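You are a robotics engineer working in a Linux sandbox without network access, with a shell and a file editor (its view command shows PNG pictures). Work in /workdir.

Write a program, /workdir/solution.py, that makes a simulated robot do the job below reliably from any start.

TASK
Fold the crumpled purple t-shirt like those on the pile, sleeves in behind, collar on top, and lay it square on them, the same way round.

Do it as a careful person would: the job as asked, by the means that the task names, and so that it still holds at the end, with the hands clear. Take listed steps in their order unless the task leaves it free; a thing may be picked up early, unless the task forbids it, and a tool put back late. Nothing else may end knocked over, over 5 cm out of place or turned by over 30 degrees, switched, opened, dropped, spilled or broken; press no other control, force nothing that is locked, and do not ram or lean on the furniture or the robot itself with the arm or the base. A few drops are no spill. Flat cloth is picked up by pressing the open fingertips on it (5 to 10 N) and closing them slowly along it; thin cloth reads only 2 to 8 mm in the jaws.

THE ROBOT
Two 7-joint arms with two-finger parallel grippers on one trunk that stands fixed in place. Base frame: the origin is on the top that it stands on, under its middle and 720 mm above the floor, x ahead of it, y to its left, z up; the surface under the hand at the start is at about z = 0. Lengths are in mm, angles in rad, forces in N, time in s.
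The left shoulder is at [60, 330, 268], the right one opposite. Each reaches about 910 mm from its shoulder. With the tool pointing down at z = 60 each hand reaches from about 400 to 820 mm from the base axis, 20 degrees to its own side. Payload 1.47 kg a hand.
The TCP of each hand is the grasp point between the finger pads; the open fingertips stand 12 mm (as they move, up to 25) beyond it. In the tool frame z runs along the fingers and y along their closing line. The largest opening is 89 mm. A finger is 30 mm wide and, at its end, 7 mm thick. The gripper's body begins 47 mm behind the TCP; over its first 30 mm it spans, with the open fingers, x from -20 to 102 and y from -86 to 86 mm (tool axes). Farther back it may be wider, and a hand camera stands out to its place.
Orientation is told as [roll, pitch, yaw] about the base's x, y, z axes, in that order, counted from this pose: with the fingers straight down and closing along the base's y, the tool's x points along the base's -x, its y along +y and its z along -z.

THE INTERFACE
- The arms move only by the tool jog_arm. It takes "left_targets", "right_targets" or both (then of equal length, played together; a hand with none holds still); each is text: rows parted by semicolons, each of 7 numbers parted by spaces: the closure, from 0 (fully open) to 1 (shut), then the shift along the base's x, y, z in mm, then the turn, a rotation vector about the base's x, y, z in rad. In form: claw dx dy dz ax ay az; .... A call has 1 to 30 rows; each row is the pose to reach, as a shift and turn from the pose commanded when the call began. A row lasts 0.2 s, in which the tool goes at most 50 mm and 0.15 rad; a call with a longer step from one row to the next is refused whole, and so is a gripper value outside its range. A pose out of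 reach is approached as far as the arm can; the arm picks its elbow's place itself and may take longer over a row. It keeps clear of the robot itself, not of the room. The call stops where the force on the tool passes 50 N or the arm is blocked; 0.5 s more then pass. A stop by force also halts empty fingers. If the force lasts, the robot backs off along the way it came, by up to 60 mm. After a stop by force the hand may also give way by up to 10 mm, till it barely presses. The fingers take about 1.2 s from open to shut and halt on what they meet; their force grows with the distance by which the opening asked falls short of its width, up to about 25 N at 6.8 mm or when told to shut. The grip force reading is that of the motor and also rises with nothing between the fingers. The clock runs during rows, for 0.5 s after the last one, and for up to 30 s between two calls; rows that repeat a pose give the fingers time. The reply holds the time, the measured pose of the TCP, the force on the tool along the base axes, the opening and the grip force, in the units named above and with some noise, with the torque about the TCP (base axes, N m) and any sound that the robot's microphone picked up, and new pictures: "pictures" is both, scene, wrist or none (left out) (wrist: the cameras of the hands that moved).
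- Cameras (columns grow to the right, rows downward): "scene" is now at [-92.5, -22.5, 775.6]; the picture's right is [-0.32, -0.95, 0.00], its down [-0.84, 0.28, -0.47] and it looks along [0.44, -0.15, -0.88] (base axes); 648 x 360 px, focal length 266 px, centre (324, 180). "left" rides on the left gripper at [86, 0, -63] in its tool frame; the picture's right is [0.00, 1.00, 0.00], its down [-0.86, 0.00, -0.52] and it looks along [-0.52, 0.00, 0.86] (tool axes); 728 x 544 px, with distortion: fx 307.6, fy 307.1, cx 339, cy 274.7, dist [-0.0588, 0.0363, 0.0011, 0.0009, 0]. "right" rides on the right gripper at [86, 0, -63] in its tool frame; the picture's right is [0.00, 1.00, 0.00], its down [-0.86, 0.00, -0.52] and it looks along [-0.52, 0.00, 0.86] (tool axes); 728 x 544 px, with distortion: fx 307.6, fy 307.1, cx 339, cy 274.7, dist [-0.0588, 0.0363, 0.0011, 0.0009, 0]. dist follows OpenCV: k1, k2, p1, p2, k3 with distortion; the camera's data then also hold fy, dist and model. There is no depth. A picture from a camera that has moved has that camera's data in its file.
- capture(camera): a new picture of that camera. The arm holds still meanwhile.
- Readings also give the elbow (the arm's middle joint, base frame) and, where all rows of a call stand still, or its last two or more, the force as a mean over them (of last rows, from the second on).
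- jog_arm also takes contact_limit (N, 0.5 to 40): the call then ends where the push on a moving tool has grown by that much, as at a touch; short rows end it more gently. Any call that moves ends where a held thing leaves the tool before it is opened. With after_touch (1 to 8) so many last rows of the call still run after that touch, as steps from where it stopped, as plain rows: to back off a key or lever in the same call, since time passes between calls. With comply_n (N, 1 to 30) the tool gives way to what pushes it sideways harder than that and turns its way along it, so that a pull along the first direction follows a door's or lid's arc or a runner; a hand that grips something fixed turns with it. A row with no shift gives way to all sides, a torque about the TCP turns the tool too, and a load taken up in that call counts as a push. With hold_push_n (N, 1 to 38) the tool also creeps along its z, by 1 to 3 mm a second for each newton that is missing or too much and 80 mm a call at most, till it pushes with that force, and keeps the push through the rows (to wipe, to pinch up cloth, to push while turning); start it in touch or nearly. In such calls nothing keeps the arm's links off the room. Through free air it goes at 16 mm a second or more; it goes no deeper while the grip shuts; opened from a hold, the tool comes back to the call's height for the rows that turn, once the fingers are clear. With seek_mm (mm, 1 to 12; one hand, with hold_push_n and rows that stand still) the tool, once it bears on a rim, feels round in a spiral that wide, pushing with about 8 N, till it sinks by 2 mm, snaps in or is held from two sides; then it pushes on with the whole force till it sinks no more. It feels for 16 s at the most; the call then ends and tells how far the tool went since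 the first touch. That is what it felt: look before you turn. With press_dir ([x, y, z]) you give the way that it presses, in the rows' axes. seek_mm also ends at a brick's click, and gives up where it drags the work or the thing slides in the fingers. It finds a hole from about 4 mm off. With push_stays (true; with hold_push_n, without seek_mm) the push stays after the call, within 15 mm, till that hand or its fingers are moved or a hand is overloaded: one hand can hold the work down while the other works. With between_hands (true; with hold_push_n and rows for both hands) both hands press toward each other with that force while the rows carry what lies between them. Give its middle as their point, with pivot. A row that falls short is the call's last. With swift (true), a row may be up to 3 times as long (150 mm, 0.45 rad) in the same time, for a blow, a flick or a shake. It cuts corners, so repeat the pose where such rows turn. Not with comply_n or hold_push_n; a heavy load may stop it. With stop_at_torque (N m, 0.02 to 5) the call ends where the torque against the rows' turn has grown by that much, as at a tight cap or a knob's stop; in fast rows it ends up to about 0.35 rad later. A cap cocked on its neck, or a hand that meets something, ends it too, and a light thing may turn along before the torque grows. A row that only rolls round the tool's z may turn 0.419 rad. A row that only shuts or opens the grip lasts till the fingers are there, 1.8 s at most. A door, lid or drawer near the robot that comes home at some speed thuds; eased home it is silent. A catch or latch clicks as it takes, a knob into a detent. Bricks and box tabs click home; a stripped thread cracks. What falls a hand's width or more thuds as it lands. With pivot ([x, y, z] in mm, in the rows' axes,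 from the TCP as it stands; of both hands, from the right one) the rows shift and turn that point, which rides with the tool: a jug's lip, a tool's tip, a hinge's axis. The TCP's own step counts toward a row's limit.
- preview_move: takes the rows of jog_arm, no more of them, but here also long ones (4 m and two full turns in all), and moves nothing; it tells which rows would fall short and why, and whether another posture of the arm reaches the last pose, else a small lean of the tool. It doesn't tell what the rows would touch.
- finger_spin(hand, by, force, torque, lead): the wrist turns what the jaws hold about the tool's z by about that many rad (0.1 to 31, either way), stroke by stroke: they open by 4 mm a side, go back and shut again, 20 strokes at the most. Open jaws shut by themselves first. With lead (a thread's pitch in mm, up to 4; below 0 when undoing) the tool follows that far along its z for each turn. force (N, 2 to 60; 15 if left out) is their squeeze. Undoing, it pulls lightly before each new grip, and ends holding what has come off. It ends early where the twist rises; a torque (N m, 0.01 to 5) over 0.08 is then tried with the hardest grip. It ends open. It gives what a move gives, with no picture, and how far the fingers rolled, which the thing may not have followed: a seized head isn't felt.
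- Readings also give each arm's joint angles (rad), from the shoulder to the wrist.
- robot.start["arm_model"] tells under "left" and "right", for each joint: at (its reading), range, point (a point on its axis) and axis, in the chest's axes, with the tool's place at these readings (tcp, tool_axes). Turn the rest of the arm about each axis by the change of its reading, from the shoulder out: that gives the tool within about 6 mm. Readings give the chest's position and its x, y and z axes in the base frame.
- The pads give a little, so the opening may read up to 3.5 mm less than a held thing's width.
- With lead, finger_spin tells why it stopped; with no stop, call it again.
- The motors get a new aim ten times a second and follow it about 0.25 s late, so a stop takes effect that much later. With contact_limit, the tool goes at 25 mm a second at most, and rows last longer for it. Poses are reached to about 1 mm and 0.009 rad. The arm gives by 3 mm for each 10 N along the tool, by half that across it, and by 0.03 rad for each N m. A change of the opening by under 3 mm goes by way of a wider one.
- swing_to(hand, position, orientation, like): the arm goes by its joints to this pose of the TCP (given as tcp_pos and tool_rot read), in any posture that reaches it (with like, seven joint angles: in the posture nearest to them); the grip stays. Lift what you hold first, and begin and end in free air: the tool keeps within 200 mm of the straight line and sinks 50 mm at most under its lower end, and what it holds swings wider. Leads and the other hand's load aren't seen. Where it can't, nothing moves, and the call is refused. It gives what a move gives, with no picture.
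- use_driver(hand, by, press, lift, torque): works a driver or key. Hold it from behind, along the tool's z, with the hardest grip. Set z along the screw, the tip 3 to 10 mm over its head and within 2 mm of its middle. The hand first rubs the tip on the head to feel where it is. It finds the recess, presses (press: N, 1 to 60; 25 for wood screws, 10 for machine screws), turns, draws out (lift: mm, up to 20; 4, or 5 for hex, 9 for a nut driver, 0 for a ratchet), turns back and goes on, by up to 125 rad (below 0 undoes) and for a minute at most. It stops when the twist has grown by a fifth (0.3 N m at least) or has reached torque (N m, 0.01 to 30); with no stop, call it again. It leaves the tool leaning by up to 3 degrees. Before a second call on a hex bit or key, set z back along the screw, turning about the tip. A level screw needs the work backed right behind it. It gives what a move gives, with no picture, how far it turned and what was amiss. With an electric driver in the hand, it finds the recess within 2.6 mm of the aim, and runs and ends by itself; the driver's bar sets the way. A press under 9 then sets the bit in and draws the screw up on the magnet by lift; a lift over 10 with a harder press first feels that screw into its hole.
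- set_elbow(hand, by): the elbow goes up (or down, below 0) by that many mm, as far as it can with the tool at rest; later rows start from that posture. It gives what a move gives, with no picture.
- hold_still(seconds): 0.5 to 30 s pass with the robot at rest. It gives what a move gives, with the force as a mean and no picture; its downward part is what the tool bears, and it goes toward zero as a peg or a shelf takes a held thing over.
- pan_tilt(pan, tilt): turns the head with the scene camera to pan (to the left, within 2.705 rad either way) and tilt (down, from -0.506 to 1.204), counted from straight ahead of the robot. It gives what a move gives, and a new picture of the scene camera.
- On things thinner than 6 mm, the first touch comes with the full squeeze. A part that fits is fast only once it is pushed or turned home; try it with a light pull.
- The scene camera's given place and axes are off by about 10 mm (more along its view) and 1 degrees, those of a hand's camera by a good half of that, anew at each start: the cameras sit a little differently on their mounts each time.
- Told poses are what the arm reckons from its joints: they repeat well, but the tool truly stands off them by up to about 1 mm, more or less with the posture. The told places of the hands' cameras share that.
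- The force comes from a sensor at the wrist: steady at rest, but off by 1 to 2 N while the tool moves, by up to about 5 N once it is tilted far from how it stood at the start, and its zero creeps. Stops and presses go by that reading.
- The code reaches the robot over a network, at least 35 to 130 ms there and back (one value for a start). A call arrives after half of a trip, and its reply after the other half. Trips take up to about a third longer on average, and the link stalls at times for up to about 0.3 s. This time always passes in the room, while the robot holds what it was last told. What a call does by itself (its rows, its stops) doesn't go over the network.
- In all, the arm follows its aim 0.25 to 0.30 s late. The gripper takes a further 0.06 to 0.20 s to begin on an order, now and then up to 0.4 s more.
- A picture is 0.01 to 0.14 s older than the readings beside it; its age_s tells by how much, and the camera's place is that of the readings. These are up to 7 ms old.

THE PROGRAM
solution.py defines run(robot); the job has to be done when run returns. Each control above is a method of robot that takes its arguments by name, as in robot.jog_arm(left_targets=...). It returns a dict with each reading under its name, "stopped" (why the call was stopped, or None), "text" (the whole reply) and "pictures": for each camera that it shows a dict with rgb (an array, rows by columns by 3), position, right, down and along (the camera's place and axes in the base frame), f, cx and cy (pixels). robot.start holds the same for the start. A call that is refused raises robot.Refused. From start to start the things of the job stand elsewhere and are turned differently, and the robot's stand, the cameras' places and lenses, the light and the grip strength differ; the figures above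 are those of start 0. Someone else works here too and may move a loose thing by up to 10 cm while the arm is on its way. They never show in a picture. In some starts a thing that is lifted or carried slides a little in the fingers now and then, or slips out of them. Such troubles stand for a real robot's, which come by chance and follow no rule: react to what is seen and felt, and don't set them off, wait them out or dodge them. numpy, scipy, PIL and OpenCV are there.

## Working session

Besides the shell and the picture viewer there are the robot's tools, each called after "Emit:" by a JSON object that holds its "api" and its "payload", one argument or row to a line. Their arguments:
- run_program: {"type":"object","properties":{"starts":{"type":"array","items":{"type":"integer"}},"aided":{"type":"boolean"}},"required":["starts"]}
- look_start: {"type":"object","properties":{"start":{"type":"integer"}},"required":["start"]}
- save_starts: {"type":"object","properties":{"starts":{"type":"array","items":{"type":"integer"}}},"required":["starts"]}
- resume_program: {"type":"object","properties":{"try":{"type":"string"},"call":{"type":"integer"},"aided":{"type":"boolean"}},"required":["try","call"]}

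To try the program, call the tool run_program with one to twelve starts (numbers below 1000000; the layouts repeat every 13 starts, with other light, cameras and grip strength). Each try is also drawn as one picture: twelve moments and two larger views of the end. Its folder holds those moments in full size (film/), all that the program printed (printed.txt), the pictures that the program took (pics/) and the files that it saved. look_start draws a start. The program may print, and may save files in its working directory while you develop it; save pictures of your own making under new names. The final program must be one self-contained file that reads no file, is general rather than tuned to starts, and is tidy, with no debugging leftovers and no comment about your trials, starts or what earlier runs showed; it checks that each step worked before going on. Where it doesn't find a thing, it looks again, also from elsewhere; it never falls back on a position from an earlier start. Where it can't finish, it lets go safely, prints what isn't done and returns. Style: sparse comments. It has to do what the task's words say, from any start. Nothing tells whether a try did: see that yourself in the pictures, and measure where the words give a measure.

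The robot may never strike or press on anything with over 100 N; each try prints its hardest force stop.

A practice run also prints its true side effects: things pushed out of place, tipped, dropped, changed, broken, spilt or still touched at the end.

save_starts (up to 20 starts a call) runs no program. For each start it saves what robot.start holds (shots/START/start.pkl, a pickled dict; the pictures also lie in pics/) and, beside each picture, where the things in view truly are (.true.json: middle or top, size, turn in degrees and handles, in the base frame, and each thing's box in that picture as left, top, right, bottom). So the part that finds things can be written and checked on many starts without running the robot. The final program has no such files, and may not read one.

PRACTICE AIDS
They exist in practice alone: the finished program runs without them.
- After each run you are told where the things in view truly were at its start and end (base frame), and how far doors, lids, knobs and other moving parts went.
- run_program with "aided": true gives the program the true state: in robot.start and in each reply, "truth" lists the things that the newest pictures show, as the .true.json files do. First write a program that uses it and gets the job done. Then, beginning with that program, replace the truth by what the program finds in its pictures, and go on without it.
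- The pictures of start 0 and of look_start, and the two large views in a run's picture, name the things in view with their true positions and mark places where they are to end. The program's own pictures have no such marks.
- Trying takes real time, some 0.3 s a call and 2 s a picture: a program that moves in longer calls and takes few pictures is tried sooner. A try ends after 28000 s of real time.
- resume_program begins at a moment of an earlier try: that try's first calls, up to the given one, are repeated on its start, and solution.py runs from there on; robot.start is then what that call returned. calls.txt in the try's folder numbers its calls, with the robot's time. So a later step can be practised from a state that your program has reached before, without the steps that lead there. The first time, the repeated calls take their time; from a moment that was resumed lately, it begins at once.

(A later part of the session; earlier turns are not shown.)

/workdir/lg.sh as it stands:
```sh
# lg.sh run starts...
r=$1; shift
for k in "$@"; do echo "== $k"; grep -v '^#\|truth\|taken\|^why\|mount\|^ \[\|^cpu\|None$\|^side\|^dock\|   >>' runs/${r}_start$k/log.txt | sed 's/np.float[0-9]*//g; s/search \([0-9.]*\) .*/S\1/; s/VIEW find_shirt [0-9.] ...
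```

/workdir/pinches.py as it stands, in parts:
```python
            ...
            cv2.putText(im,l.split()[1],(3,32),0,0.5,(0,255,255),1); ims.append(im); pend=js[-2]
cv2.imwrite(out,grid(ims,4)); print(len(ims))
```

Emit:
{"api": "run_program", "payload": {
  "starts": [55,62,47,50,68,75,60,39,40,44,46,51],
  "aided": true
}}

```text
start 55: the program ran to its end; ended at 878 s after 383 calls; force stops 0; side effects: none; picture: runs/021_start55/film.png
truly, at the start (base frame, mm): purple t-shirt middle [162.0, -144.0, 24.0], its own corners (two of the hem, then the upper outer ends) [[209.0, -94.0, 1.0], [191.0, -112.0, 2.0], [108.0, -128.0, 1.0], [287.0, -185.0, 1.0]], the middle of its top edge [155.0, -211.0, 2.0], 21% lying open; folded purple t-shirt middle [427.0, 75.0, 31.0], turned 136.0 degrees; folded purple t-shirt middle [432.0, 75.0, 10.0], turned 134.0 degrees
truly, at the end (base frame, mm): purple t-shirt middle [306.0, 62.0, 19.0], its own corners (two of the hem, then the upper outer ends) [[319.0, 178.0, 20.0], [378.0, 209.0, 8.0], [157.0, 199.0, 2.0], [417.0, -153.0, -3.0]], the middle of its top edge [223.0, -62.0, 2.0], 50% lying open

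start 62: the program ran to its end; ended at 887 s after 382 calls; force stops 0; side effects: none; picture: runs/021_start62/film.png
truly, at the start (base frame, mm): purple t-shirt middle [144.0, -153.0, 24.0], its own corners (two of the hem, then the upper outer ends) [[201.0, -115.0, 1.0], [180.0, -128.0, 2.0], [95.0, -126.0, 1.0], [258.0, -221.0, 1.0]], the middle of its top edge [123.0, -218.0, 2.0], 21% lying open; folded purple t-shirt middle [427.0, 5.0, 31.0], turned 136.0 degrees; folded purple t-shirt middle [432.0, 4.0, 10.0], turned 134.0 degrees
truly, at the end (base frame, mm): purple t-shirt middle [298.0, 95.0, 14.0], its own corners (two of the hem, then the upper outer ends) [[244.0, -149.0, 2.0], [320.0, -77.0, 24.0], [290.0, 216.0, 1.0], [202.0, 44.0, 12.0]], the middle of its top edge [329.0, 271.0, 13.0], 32% lying open

start 47: the program ran to its end; ended at 495 s after 234 calls; force stops 0; side effects: none; picture: runs/021_start47/film.png
truly, at the start (base frame, mm): purple t-shirt middle [308.0, -290.0, 24.0], its own corners (two of the hem, then the upper outer ends) [[345.0, -232.0, 1.0], [330.0, -253.0, 2.0], [252.0, -284.0, 1.0], [439.0, -306.0, 1.0]], the middle of its top edge [314.0, -357.0, 2.0], 20% lying open; folded purple t-shirt middle [569.0, -66.0, 31.0], turned 136.0 degrees; folded purple t-shirt middle [573.0, -67.0, 10.0], turned 134.0 degrees
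truly, at the end (base frame, mm): purple t-shirt middle [589.0, -71.0, 54.0], its own corners (two of the hem, then the upper outer ends) [[576.0, -211.0, 39.0], [559.0, -162.0, 43.0], [548.0, -96.0, 42.0], [605.0, -79.0, 54.0]], the middle of its top edge [501.0, -140.0, 57.0], 28% lying open

start 50: the program ran to its end; ended at 393 s after 184 calls; force stops 0; side effects: none; picture: runs/021_start50/film.png
truly, at the start (base frame, mm): purple t-shirt middle [425.0, 311.0, 24.0], its own corners (two of the hem, then the upper outer ends) [[370.0, 353.0, 1.0], [390.0, 337.0, 2.0], [414.0, 256.0, 1.0], [452.0, 441.0, 1.0]], the middle of its top edge [492.0, 312.0, 2.0], 21% lying open; folded purple t-shirt middle [278.0, 569.0, 31.0], turned -134.0 degrees; folded purple t-shirt middle [279.0, 573.0, 10.0], turned -136.0 degrees
truly, at the end (base frame, mm): purple t-shirt middle [269.0, 561.0, 52.0], its own corners (two of the hem, then the upper outer ends) [[356.0, 498.0, 43.0], [320.0, 448.0, 43.0], [304.0, 570.0, 51.0], [270.0, 528.0, 42.0]], the middle of its top edge [352.0, 471.0, 48.0], 29% lying open; folded purple t-shirt middle [268.0, 555.0, 31.0], turned -136.0 degrees; folded purple t-shirt middle [269.0, 550.0, 10.0], turned -137.0 degrees

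start 68: the program ran to its end; ended at 419 s after 218 calls; force stops 0; side effects: none; picture: runs/021_start68/film.png
truly, at the start (base frame, mm): purple t-shirt middle [162.0, -144.0, 24.0], its own corners (two of the hem, then the upper outer ends) [[209.0, -94.0, 1.0], [191.0, -112.0, 2.0], [108.0, -128.0, 1.0], [287.0, -185.0, 1.0]], the middle of its top edge [155.0, -211.0, 2.0], 21% lying open; folded purple t-shirt middle [427.0, 75.0, 31.0], turned 136.0 degrees; folded purple t-shirt middle [432.0, 75.0, 10.0], turned 134.0 degrees
truly, at the end (base frame, mm): purple t-shirt middle [440.0, 76.0, 54.0], its own corners (two of the hem, then the upper outer ends) [[411.0, -45.0, 43.0], [375.0, 13.0, 43.0], [431.0, 33.0, 42.0], [407.0, 89.0, 55.0]], the middle of its top edge [363.0, -22.0, 42.0], 29% lying open

start 75: the program ran to its end; ended at 989 s after 412 calls; force stops 0; side effects: none; picture: runs/021_start75/film.png
truly, at the start (base frame, mm): purple t-shirt middle [144.0, -153.0, 24.0], its own corners (two of the hem, then the upper outer ends) [[201.0, -115.0, 1.0], [180.0, -128.0, 2.0], [95.0, -126.0, 1.0], [258.0, -221.0, 1.0]], the middle of its top edge [123.0, -218.0, 2.0], 21% lying open; folded purple t-shirt middle [427.0, 5.0, 31.0], turned 136.0 degrees; folded purple t-shirt middle [432.0, 4.0, 10.0], turned 134.0 degrees
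truly, at the end (base frame, mm): purple t-shirt middle [353.0, -13.0, 25.0], its own corners (two of the hem, then the upper outer ends) [[148.0, -89.0, 4.0], [248.0, 231.0, 2.0], [514.0, 136.0, 45.0], [463.0, -192.0, -8.0]], the middle of its top edge [350.0, -42.0, 50.0], 58% lying open

start 60: the program ran to its end; ended at 741 s after 340 calls; force stops 0; side effects: none; picture: runs/021_start60/film.png
truly, at the start (base frame, mm): purple t-shirt middle [308.0, -290.0, 24.0], its own corners (two of the hem, then the upper outer ends) [[345.0, -232.0, 1.0], [330.0, -253.0, 2.0], [252.0, -284.0, 1.0], [439.0, -306.0, 1.0]], the middle of its top edge [314.0, -357.0, 2.0], 20% lying open; folded purple t-shirt middle [569.0, -66.0, 31.0], turned 136.0 degrees; folded purple t-shirt middle [573.0, -67.0, 10.0], turned 134.0 degrees
truly, at the end (base frame, mm): purple t-shirt middle [537.0, -51.0, 35.0], its own corners (two of the hem, then the upper outer ends) [[368.0, -301.0, 7.0], [381.0, -31.0, 2.0], [683.0, 95.0, -52.0], [437.0, 26.0, 1.0]], the middle of its top edge [676.0, 38.0, 6.0], 36% lying open

start 39: the program ran to its end; ended at 352 s after 168 calls; force stops 0; side effects: none; picture: runs/021_start39/film.png
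truly, at the start (base frame, mm): purple t-shirt middle [333.0, -56.0, 24.0], its own corners (two of the hem, then the upper outer ends) [[333.0, 13.0, 1.0], [332.0, -13.0, 2.0], [282.0, -81.0, 1.0], [453.0, 0.0, 1.0]], the middle of its top edge [374.0, -110.0, 2.0], 20% lying open; folded purple t-shirt middle [349.0, 256.0, 31.0], turned -179.0 degrees; folded purple t-shirt middle [352.0, 258.0, 10.0], turned 179.0 degrees
truly, at the end (base frame, mm): purple t-shirt middle [344.0, 265.0, 52.0], its own corners (two of the hem, then the upper outer ends) [[352.0, 154.0, 43.0], [255.0, 158.0, 48.0], [371.0, 256.0, 56.0], [327.0, 247.0, 48.0]], the middle of its top edge [339.0, 147.0, 51.0], 30% lying open

start 40: the program ran to its end; ended at 311 s after 163 calls; force stops 0; side effects: none; picture: runs/021_start40/film.png
truly, at the start (base frame, mm): purple t-shirt middle [394.0, -85.0, 24.0], its own corners (two of the hem, then the upper outer ends) [[364.0, -22.0, 1.0], [374.0, -46.0, 2.0], [359.0, -129.0, 1.0], [477.0, 18.0, 1.0]], the middle of its top edge [454.0, -115.0, 2.0], 20% lying open; folded purple t-shirt middle [449.0, 256.0, 31.0], turned -179.0 degrees; folded purple t-shirt middle [452.0, 259.0, 10.0], turned 179.0 degrees
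truly, at the end (base frame, mm): purple t-shirt middle [441.0, 264.0, 53.0], its own corners (two of the hem, then the upper outer ends) [[421.0, 162.0, 43.0], [356.0, 137.0, 36.0], [469.0, 252.0, 57.0], [435.0, 237.0, 42.0]], the middle of its top edge [445.0, 148.0, 52.0], 28% lying open; folded purple t-shirt middle [449.0, 256.0, 31.0], turned -179.0 degrees; folded purple t-shirt middle [452.0, 259.0, 10.0], turned 179.0 degrees

start 44: the program ran to its end; ended at 357 s after 171 calls; force stops 0; side effects: none; picture: runs/021_start44/film.png
truly, at the start (base frame, mm): purple t-shirt middle [198.0, -144.0, 24.0], its own corners (two of the hem, then the upper outer ends) [[266.0, -131.0, 1.0], [240.0, -135.0, 2.0], [164.0, -99.0, 1.0], [276.0, -250.0, 1.0]], the middle of its top edge [153.0, -194.0, 2.0], 21% lying open; folded purple t-shirt middle [505.0, -249.0, 31.0], turned 91.0 degrees; folded purple t-shirt middle [508.0, -253.0, 10.0], turned 89.0 degrees
truly, at the end (base frame, mm): purple t-shirt middle [510.0, -247.0, 53.0], its own corners (two of the hem, then the upper outer ends) [[417.0, -283.0, 43.0], [409.0, -219.0, 43.0], [515.0, -270.0, 42.0], [463.0, -224.0, 63.0]], the middle of its top edge [384.0, -235.0, 44.0], 28% lying open; folded purple t-shirt middle [505.0, -249.0, 31.0], turned 91.0 degrees; folded purple t-shirt middle [508.0, -253.0, 10.0], turned 89.0 degrees

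start 46: the program ran to its end; ended at 407 s after 200 calls; force stops 0; side effects: none; picture: runs/021_start46/film.png
truly, at the start (base frame, mm): purple t-shirt middle [484.0, 322.0, 24.0], its own corners (two of the hem, then the upper outer ends) [[421.0, 351.0, 1.0], [444.0, 339.0, 2.0], [485.0, 265.0, 1.0], [483.0, 454.0, 1.0]], the middle of its top edge [550.0, 337.0, 2.0], 21% lying open; folded purple t-shirt middle [278.0, 569.0, 31.0], turned -134.0 degrees
truly, at the end (base frame, mm): purple t-shirt middle [261.0, 554.0, 52.0], its own corners (two of the hem, then the upper outer ends) [[358.0, 519.0, 44.0], [293.0, 434.0, 43.0], [295.0, 564.0, 57.0], [279.0, 506.0, 42.0]], the middle of its top edge [344.0, 461.0, 38.0], 30% lying open; folded purple t-shirt middle [266.0, 547.0, 10.0], turned -137.0 degrees

start 51: the program ran to its end; ended at 671 s after 285 calls; force stops 0; side effects: none; picture: runs/021_start51/film.png
truly, at the start (base frame, mm): purple t-shirt middle [249.0, -276.0, 24.0], its own corners (two of the hem, then the upper outer ends) [[307.0, -238.0, 1.0], [285.0, -251.0, 2.0], [200.0, -247.0, 1.0], [362.0, -344.0, 1.0]], the middle of its top edge [227.0, -339.0, 2.0], 21% lying open; folded purple t-shirt middle [555.0, -299.0, 31.0], turned 91.0 degrees; folded purple t-shirt middle [558.0, -303.0, 10.0], turned 89.0 degrees
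truly, at the end (base frame, mm): purple t-shirt middle [568.0, -291.0, 52.0], its own corners (two of the hem, then the upper outer ends) [[485.0, -279.0, 43.0], [494.0, -203.0, 52.0], [579.0, -282.0, 51.0], [496.0, -271.0, 46.0]], the middle of its top edge [440.0, -289.0, 38.0], 30% lying open; folded purple t-shirt middle [564.0, -292.0, 31.0], turned 91.0 degrees; folded purple t-shirt middle [567.0, -289.0, 10.0], turned 89.0 degrees
```

```bash
cd /workdir; sh lg.sh 021 55 62 75 60 51 47 68 50 46 44 39 40 | sed 's/half \([^|]*\)|/h|/g' | cut -c1-260; grep -h "STEREO\|FINISHED" runs/021*/log.txt | tr '\n' ' '
```

```text
== 55
|V 56.0 1|MAKE_ROOM
V 97.8 1|S1.39|S1.00|TRAIL
V 132.6 1|S3.17|SPREAD
V 171.6 1|face 0.00 [0. 0.] [0.]|S2.92|SPREAD
V 210.2 1|shoulders [412. 230.] 118|S0.61|S0.50|TRAIL
V 257.6 1|S0.66|S0.50|a move was stopped: stopped in row 21 (right hand): the held thing left the tool; the commanded pose is now the measured one
V 290.9 1|S0.60|S0.83|TRAIL
V 329.4 1|S3.12|SPREAD
V 370.8 1|face 0.17 [-199.    0.] [0.02]|S3.00|SPREAD
V 404.3 1|S3.03|SPREAD
V 445.6 1|S0.42|S0.77|TRAIL
V 481.1 1|h|face 0.0 [-52.45  86.69] [0.41]|S3.27|SPREAD
V 514.4 1|S3.02|SPREAD
V 551.7 1|S0.38|S0.75|TRAIL
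V 593.0 1|S3.26|SPREAD
V 631.9 1|S3.18|SPREAD
V 669.6 1|S0.55|S0.64|TRAIL
V 705.3 1|S3.21|SPREAD
V 743.1 1|S0.64|S0.62|TRAIL
V 790.8 1|S3.03|SPREAD|Not done: the shirt is not folded|

== 62
|V 57.3 1|MAKE_ROOM
V 102.4 1|S2.23|S0.89|TRAIL
V 143.9 1|S3.95|SPREAD
V 182.3 1|face 0.45 [  0.  168.4] [0.]|shoulders [ 302. -149.] -134|S2.81|FLATTEN
V 228.3 2|h|face 0.36 [-141.91  172.96] [0.]|shoulders [135.   4.] -178|S2.95|FLATTEN
V 277.9 2|h|face 0.34 [-150.22  186.12] [0.]|S3.88|FOLD_HALF
V 311.0 1|h|face 0.21 [  0.   176.92] [0.16]|S5.58|SPREAD
V 350.5 1|S0.59|S0.65|TRAIL
V 394.4 1|S4.09|SPREAD
V 425.5 1|S0.49|S0.63|a move was stopped: stopped in row 6 (left hand): the held thing left the tool; the commanded pose is now the measured one
V 458.1 1|S0.60|S0.98|TRAIL
V 495.4 1|S3.33|SPREAD
V 534.7 1|S0.64|S0.51|TRAIL
V 576.0 1|shoulders [230. 183.] 147|S2.45|a pinch caught too little cloth
V 612.0 1|shoulders [232. 192.] 145|S2.39|a pinch caught too little cloth
V 647.7 1|shoulders [231. 199.] 144|S2.38|FLATTEN
V 687.5 1|face 0.0 [0. 0.] [0.]|S3.22|SPREAD
V 732.8 1|S0.49|S0.64|TRAIL
V 776.0 1|face 0.0 [0. 0.] [0.]|S4.11|SPREAD
V 813.5 1|S0.65|S0.50|TRAIL|Not done: the shirt is not folded|

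== 75
|V 57.6 1|MAKE_ROOM
V 102.2 1|S2.45|S1.09|TRAIL
V 137.5 1|S5.02|SPREAD
V 187.8 2|h|face 0.0 [0. 0.] [0.]|face 0.32 [  0.   154.98] [0.]|shoulders [193. -94.] -161|S3.08|FLATTEN
V 239.1 2|h|face 0.39 [-166.57  153.45] [0.]|S4.44|FOLD_HALF
V 275.8 1|h|face 0.16 [-169.76  123.58] [0.16]|shoulders [100.  -2.] -175|S6.19|SPREAD
V 311.8 1|S3.57|SPREAD
V 357.5 1|S0.59|S0.48|TRAIL
V 400.4 1|face 0.00 [0. 0.] [0.]|shoulders [166. 101.] 170|S3.46|FLATTEN
V 456.6 2|h|face 0.45 [-170.26  145.04] [0.]|shoulders [135.  89.] 168|S2.68|FLATTEN
V 509.0 2|h|face 0.47 [-179.09  145.43] [0.]|shoulders [131.  88.] 162|S3.63|FLATTEN
V 553.3 2|h|face 0.49 [-179.29  148.11] [0.]|S4.59|FOLD_HALF
V 588.3 1|h|face 0.21 [-189.58  152.1 ] [0.16]|S5.75|SPREAD
V 625.1 1|S3.59|SPREAD
V 668.4 1|S0.65|S0.49|TRAIL
V 711.0 1|face 0.00 [0. 0.] [0.]|S4.83|SPREAD
V 759.2 2|face 0.00 [0. 0.] [0.]|hem [612. 225.] 36|S5.33|FLATTEN
V 808.0 2|hem [562.  83.] 10|S3.07|FLATTEN
V 845.8 1|h|face 0.41 [-156.82  159.32] [0.]|S4.43|FOLD_HALF
V 882.7 1|h|face 0.13 [0. 0.] [0.18]|S5.67|SPREAD|Not done: the shirt is not folded|

== 60
|V 44.3 1|S0.49|S0.18|TRAIL
V 80.6 1|S2.34|SPREAD
V 120.8 1|h|face 0.45 [  0.   177.41] [0.]|shoulders [ 304. -301.] -123|S1.55|a pinch caught too little cloth
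V 160.8 2|h|face 0.45 [  0.   175.88] [0.]|shoulders [ 308. -303.] -122|S1.55|FLATTEN
V 207.8 2|h|face 0.43 [-168.15  156.97] [0.]|S1.33|FOLD_HALF
V 245.4 1|h|a pinch caught too little cloth
V 278.5 1|h|FOLD_SIDES|inspect [-118.53 -151.12] [104.81 116.26] [[0.2, 0.02, 0.46], [0.44, 0.12, 0.27], [1.25, 1.79, 0.91], [0.13, 0.49, 0.08]] [(0.66)]|the shirt does not lie neatly on the pile|S0.28|S0.23|a pinch caught too little cloth|inspect [-118.53 -15
V 458.2 1|face 0.00 [0. 0.] [0.06]|face 0.0 [ 0.   57.31] [0.51]|S0.09|S0.27|TRAIL
V 499.8 1|S2.00|SPREAD
V 537.6 1|shoulders [255. -69.] -62|S2.83|FLATTEN
V 580.9 1|h|S2.31|SPREAD
V 625.3 1|S1.94|SPREAD
V 667.4 1|S0.23|S0.27|TRAIL
V 706.0 1|S2.48|SPREAD|Not done: the shirt is not folded|

== 51
|V 42.7 1|S0.49|S0.59|TRAIL
V 91.1 1|face 0.40 [-117.72  171.7 ] [0.33]|S0.81|SPREAD
V 134.5 1|shoulders [393.  41.] -77|S0.33|FLATTEN
V 176.3 1|h|face 0.60 [-159.24  177.92] [0.]|S0.59|FOLD_HALF
V 216.4 1|h|FOLD_SIDES|inspect [-103.46 -145.55] [111.35 126.  ] [[0.21, 0.52, 0.48], [0.19, 0.22, 0.06], [1.02, 0.59, 0.08], [0.14, 0.15, 0.09]] [(0.60)]|the shirt does not lie neatly on the pile|S0.68|S0.21|TRAIL
V 320.6 1|S0.77|SPREAD
V 365.3 1|S0.26|SPREAD
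V 409.1 1|S0.08|TRAIL
V 441.4 1|S0.15|SPREAD
V 488.2 2|shoulders [332.  92.] -136|S1.18|FLATTEN
V 541.2 3|h|face 0.01 [0. 0.] [0.]|face 0.45 [-172.83  148.75] [0.]|S0.89|FOLD_HALF
V 583.5 1|h|FOLD_SIDES|inspect [-112.33 -126.32] [117.02 128.41] [[0.31, 0.48, 0.5], [0.18, 0.11, 0.21], [0.22, 0.03, 0.4], [0.38, 0.4, 0.08]] [(0.95)]|inspect [-114. -124.] [112. 126.] [[0.21, 0.37, 0.46], [0.25, 0.15, 0.09], [0.12, 0.07, 0.17], [0.17, 0.29, 

== 47
|V 45.8 1|S0.47|S0.18|TRAIL
V 82.1 1|S2.09|SPREAD
V 124.5 1|shoulders [319. -99.] -59|S2.74|FLATTEN
V 170.1 1|h|face 0.44 [-146.49  170.75] [0.]|S1.13|FOLD_HALF
V 207.9 1|h|face 0.18 [-158.97  165.46] [0.22]|S4.76|SPREAD
V 254.3 3|hem [ 662. -238.] -41|S4.00|FLATTEN
V 305.5 2|h|face 0.62 [-150.79  179.59] [0.]|S1.14|FOLD_HALF
V 342.8 1|h|FOLD_SIDES|inspect [-126.8  -130.21] [ 96.36 118.83] [[0.09, 0.19, 0.17], [0.78, 0.66, 0.27], [0.38, 0.4, 0.18], [0.48, 0.08, 0.09]] [(0.81)]|inspect [-126.59 -128.73] [ 96.32 118.87] [[0.09, 0.19, 0.12], [0.77, 0.66, 0.26], [0.32, 0.34, 0.09], [0.

== 68
|V 57.1 1|MAKE_ROOM
V 100.3 1|S1.29|S0.84|TRAIL
V 143.7 1|face 0.11 [-38. 228.] [0.39]|S3.20|SPREAD
V 183.6 1|face 0.80 [  0.   183.77] [0.]|hem [672. -26.] -9|S3.01|FLATTEN
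V 233.7 2|face 0.90 [-168.35  177.09] [0.]|S4.88|FOLD_HALF
V 269.2 1|h|FOLD_SIDES|inspect [-113.67 -125.17] [109.21 131.63] [[0.44, 0.35, 0.51], [0.24, 0.16, 0.07], [0.17, 0.29, 0.07], [0.05, 0.06, 0.41]] [(0.46)]|inspect [-112.43 -127.37] [111.29 127.65] [[0.28, 0.09, 0.4], [0.18, 0.09, 0.14], [0.27, 0.06, 0.14], [0.

== 50
|V 48.1 1|face 0.0 [0. 0.] [0.02]|S0.09|TRAIL
V 84.7 1|h|S0.56|SPREAD
V 135.0 3|h|face 0.00 [0. 0.] [0.02]|face 0.90 [-171.43  177.05] [0.]|S2.52|FOLD_HALF
V 180.4 1|h|FOLD_SIDES|inspect [-114.75 -122.11] [106.44 127.  ] [[0.25, 0.02, 0.48], [0.28, 0.34, 0.14], [0.05, 0.03, 0.18], [0.07, 0.02, 0.06]] [(0.20)]|inspect [-109.98 -120.09] [111.19 123.17] [[0.09, 0.08, 0.34], [0.08, 0.34, 0.14], [0.04, 0.08, 0.1], [0.

== 46
|V 48.8 1|S0.06|TRAIL
V 84.1 1|S0.31|SPREAD
V 125.1 1|h|face 0.43 [-80.92 184.82] [0.29]|shoulders [567. 256.] 4|S0.16|FLATTEN
V 172.7 2|h|face 0.00 [0. 0.] [0.]|face 0.61 [-158.92  179.53] [0.]|S2.13|FOLD_HALF
V 210.4 1|h|FOLD_SIDES|inspect [-111.46 -123.6 ] [110.05 131.34] [[0.43, 0.0, 0.51], [0.14, 0.09, 0.08], [0.11, 0.1, 0.24], [0.09, 0.05, 0.1]] [(0.37)]|inspect [-110.89 -124.43] [111.03 124.68] [[0.15, 0.04, 0.39], [0.12, 0.05, 0.06], [0.14, 0.04, 0.2], [0.13,

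== 44
|V 50.0 1|S0.25|S0.51|TRAIL
V 93.0 1|S0.90|SPREAD
V 136.0 2|h|face 0.45 [-117.89  185.36] [0.2]|shoulders [285.  83.] -142|S0.48|FLATTEN
V 185.9 2|h|face 0.02 [0. 0.] [0.08]|face 0.86 [-164.31  179.66] [0.]|S0.42|FOLD_HALF
V 219.3 1|h|FOLD_SIDES|inspect [-106.64 -126.43] [103.84 131.54] [[0.44, 0.04, 0.55], [0.06, 0.18, 0.07], [0.23, 0.11, 0.28], [0.17, 0.12, 0.1]] [(0.22)]|inspect [-108.57 -126.38] [103.85 131.53] [[0.44, 0.04, 0.6], [0.02, 0.25, 0.11], [0.22, 0.03, 0.4], [0.17

== 39
|V 58.5 1|S0.52|S0.16|TRAIL
V 97.0 1|S1.65|SPREAD
V 140.8 1|hem [  14. -164.] -169|S1.29|FLATTEN
V 183.4 2|h|face 0.75 [-170.89  171.5 ] [0.]|S0.79|FOLD_HALF
V 223.1 1|h|   !! refused swing_to it found no way there; nothing moved {'position': [212.39, -254.29, 194.21], 'orientation': [0.0, 0.25, 3.08], 'like': [1.4, 0.43, 0.0, 1.59, -0.28, 1.07, 1.46]}|FOLD_SIDES|inspect [-106.81 -127.26] [115.56 123.68] [[0.11, 0.

== 40
|V 49.1 1|S0.35|S0.14|TRAIL
V 81.4 1|face 0.04 [  0.  211.7] [0.51]|face 0.00 [0. 0.] [0.04]|S1.02|SPREAD
V 119.4 1|hem [  19. -198.] -170|S0.72|FLATTEN
V 159.7 2|h|face 0.77 [-170.63  173.33] [0.]|S0.20|FOLD_HALF
V 198.0 1|h|FOLD_SIDES|inspect [ -98.14 -129.99] [110.07 122.96] [[0.08, 0.03, 0.14], [0.41, 0.25, 0.08], [0.37, 0.62, 0.26], [0.09, 0.19, 0.21]] [(0.48)]|inspect [ -98.09 -129.98] [112.01 122.96] [[0.08, 0.03, 0.15], [0.41, 0.25, 0.07], [0.37, 0.54, 0.24], [0

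FINISHED 292.8 STEREO base [72.0] STEREO middles [72.0] STEREO corners [72.0] FINISHED 260.1 STEREO base [74.0] STEREO middles [74.0] STEREO corners [74.0] FINISHED 292.6 STEREO base [81.0] STEREO middles [82.0] STEREO corners [75.0] FINISHED 350.6 STEREO base [71.0] STEREO middles [70.0] STEREO corners [70.0] FINISHED 420.6 STEREO base [78.0] STEREO middles [78.0] STEREO corners [78.0] FINISHED 329.4 STEREO base [74.0] STEREO middles [72.0] STEREO corners [71.0] FINISHED 667.9 FINISHED 364.9 STEREO base [81.0] STEREO middles [81.0] STEREO corners [81.0] 
```

```bash
cd /workdir && python pinches.py v/a.png 021 62,75,47,60,51 fold_half 330 1.45; python pinches.py v/b.png 021 55 trail,spread 370 2.1 x; sed -i 's/grid(ims,4)/grid(ims,int(1900*res\/R\/2))/' pinches.py;  python pinches.py v/b.png 021 55 trail,spread 370 2.0 x; grep "^half" runs/021_start{62,75,47,60,51}/log.txt | sed 's/\([0-9]\.[0-9][0-9]\)[0-9]*/\1/g' | awk '$2<-215 && $2>-290 && $4<30'
```

```text
18
18
18
runs/021_start62/log.txt:half -234.65 14.23 12.45 -0.14 -160.02 200.44 -160.62 222.17
runs/021_start75/log.txt:half -244.95 10.64 16.99 -0.10 -165.26 185.45 -209.09 203.09
runs/021_start75/log.txt:half -256.65 -2.69 11.15 -0.00 -189.83 154.09 -226.76 163.84
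runs/021_start75/log.txt:half -232.45 6.55 11.47 -0.11 -165.16 184.83 -190.85 205.89
runs/021_start47/log.txt:half -254.08 2.73 13.13 -0.03 -152.81 173.30 -197.78 231.35
runs/021_start47/log.txt:half -235.51 11.56 1.34 -0.15 -172.11 198.98 -189.90 249.71
runs/021_start60/log.txt:half -239.96 4.65 4.49 0.01 -177.60 175.34 -213.69 218.55
runs/021_start60/log.txt:half -242.26 7.30 0.79 -0.01 -154.72 180.51 -185.49 231.21
runs/021_start51/log.txt:half -251.09 8.94 0.96 0.08 -182.29 169.35 -223.95 203.64
runs/021_start51/log.txt:half -249.48 6.86 2.23 0.10 -191.62 144.80 -225.38 197.42
```

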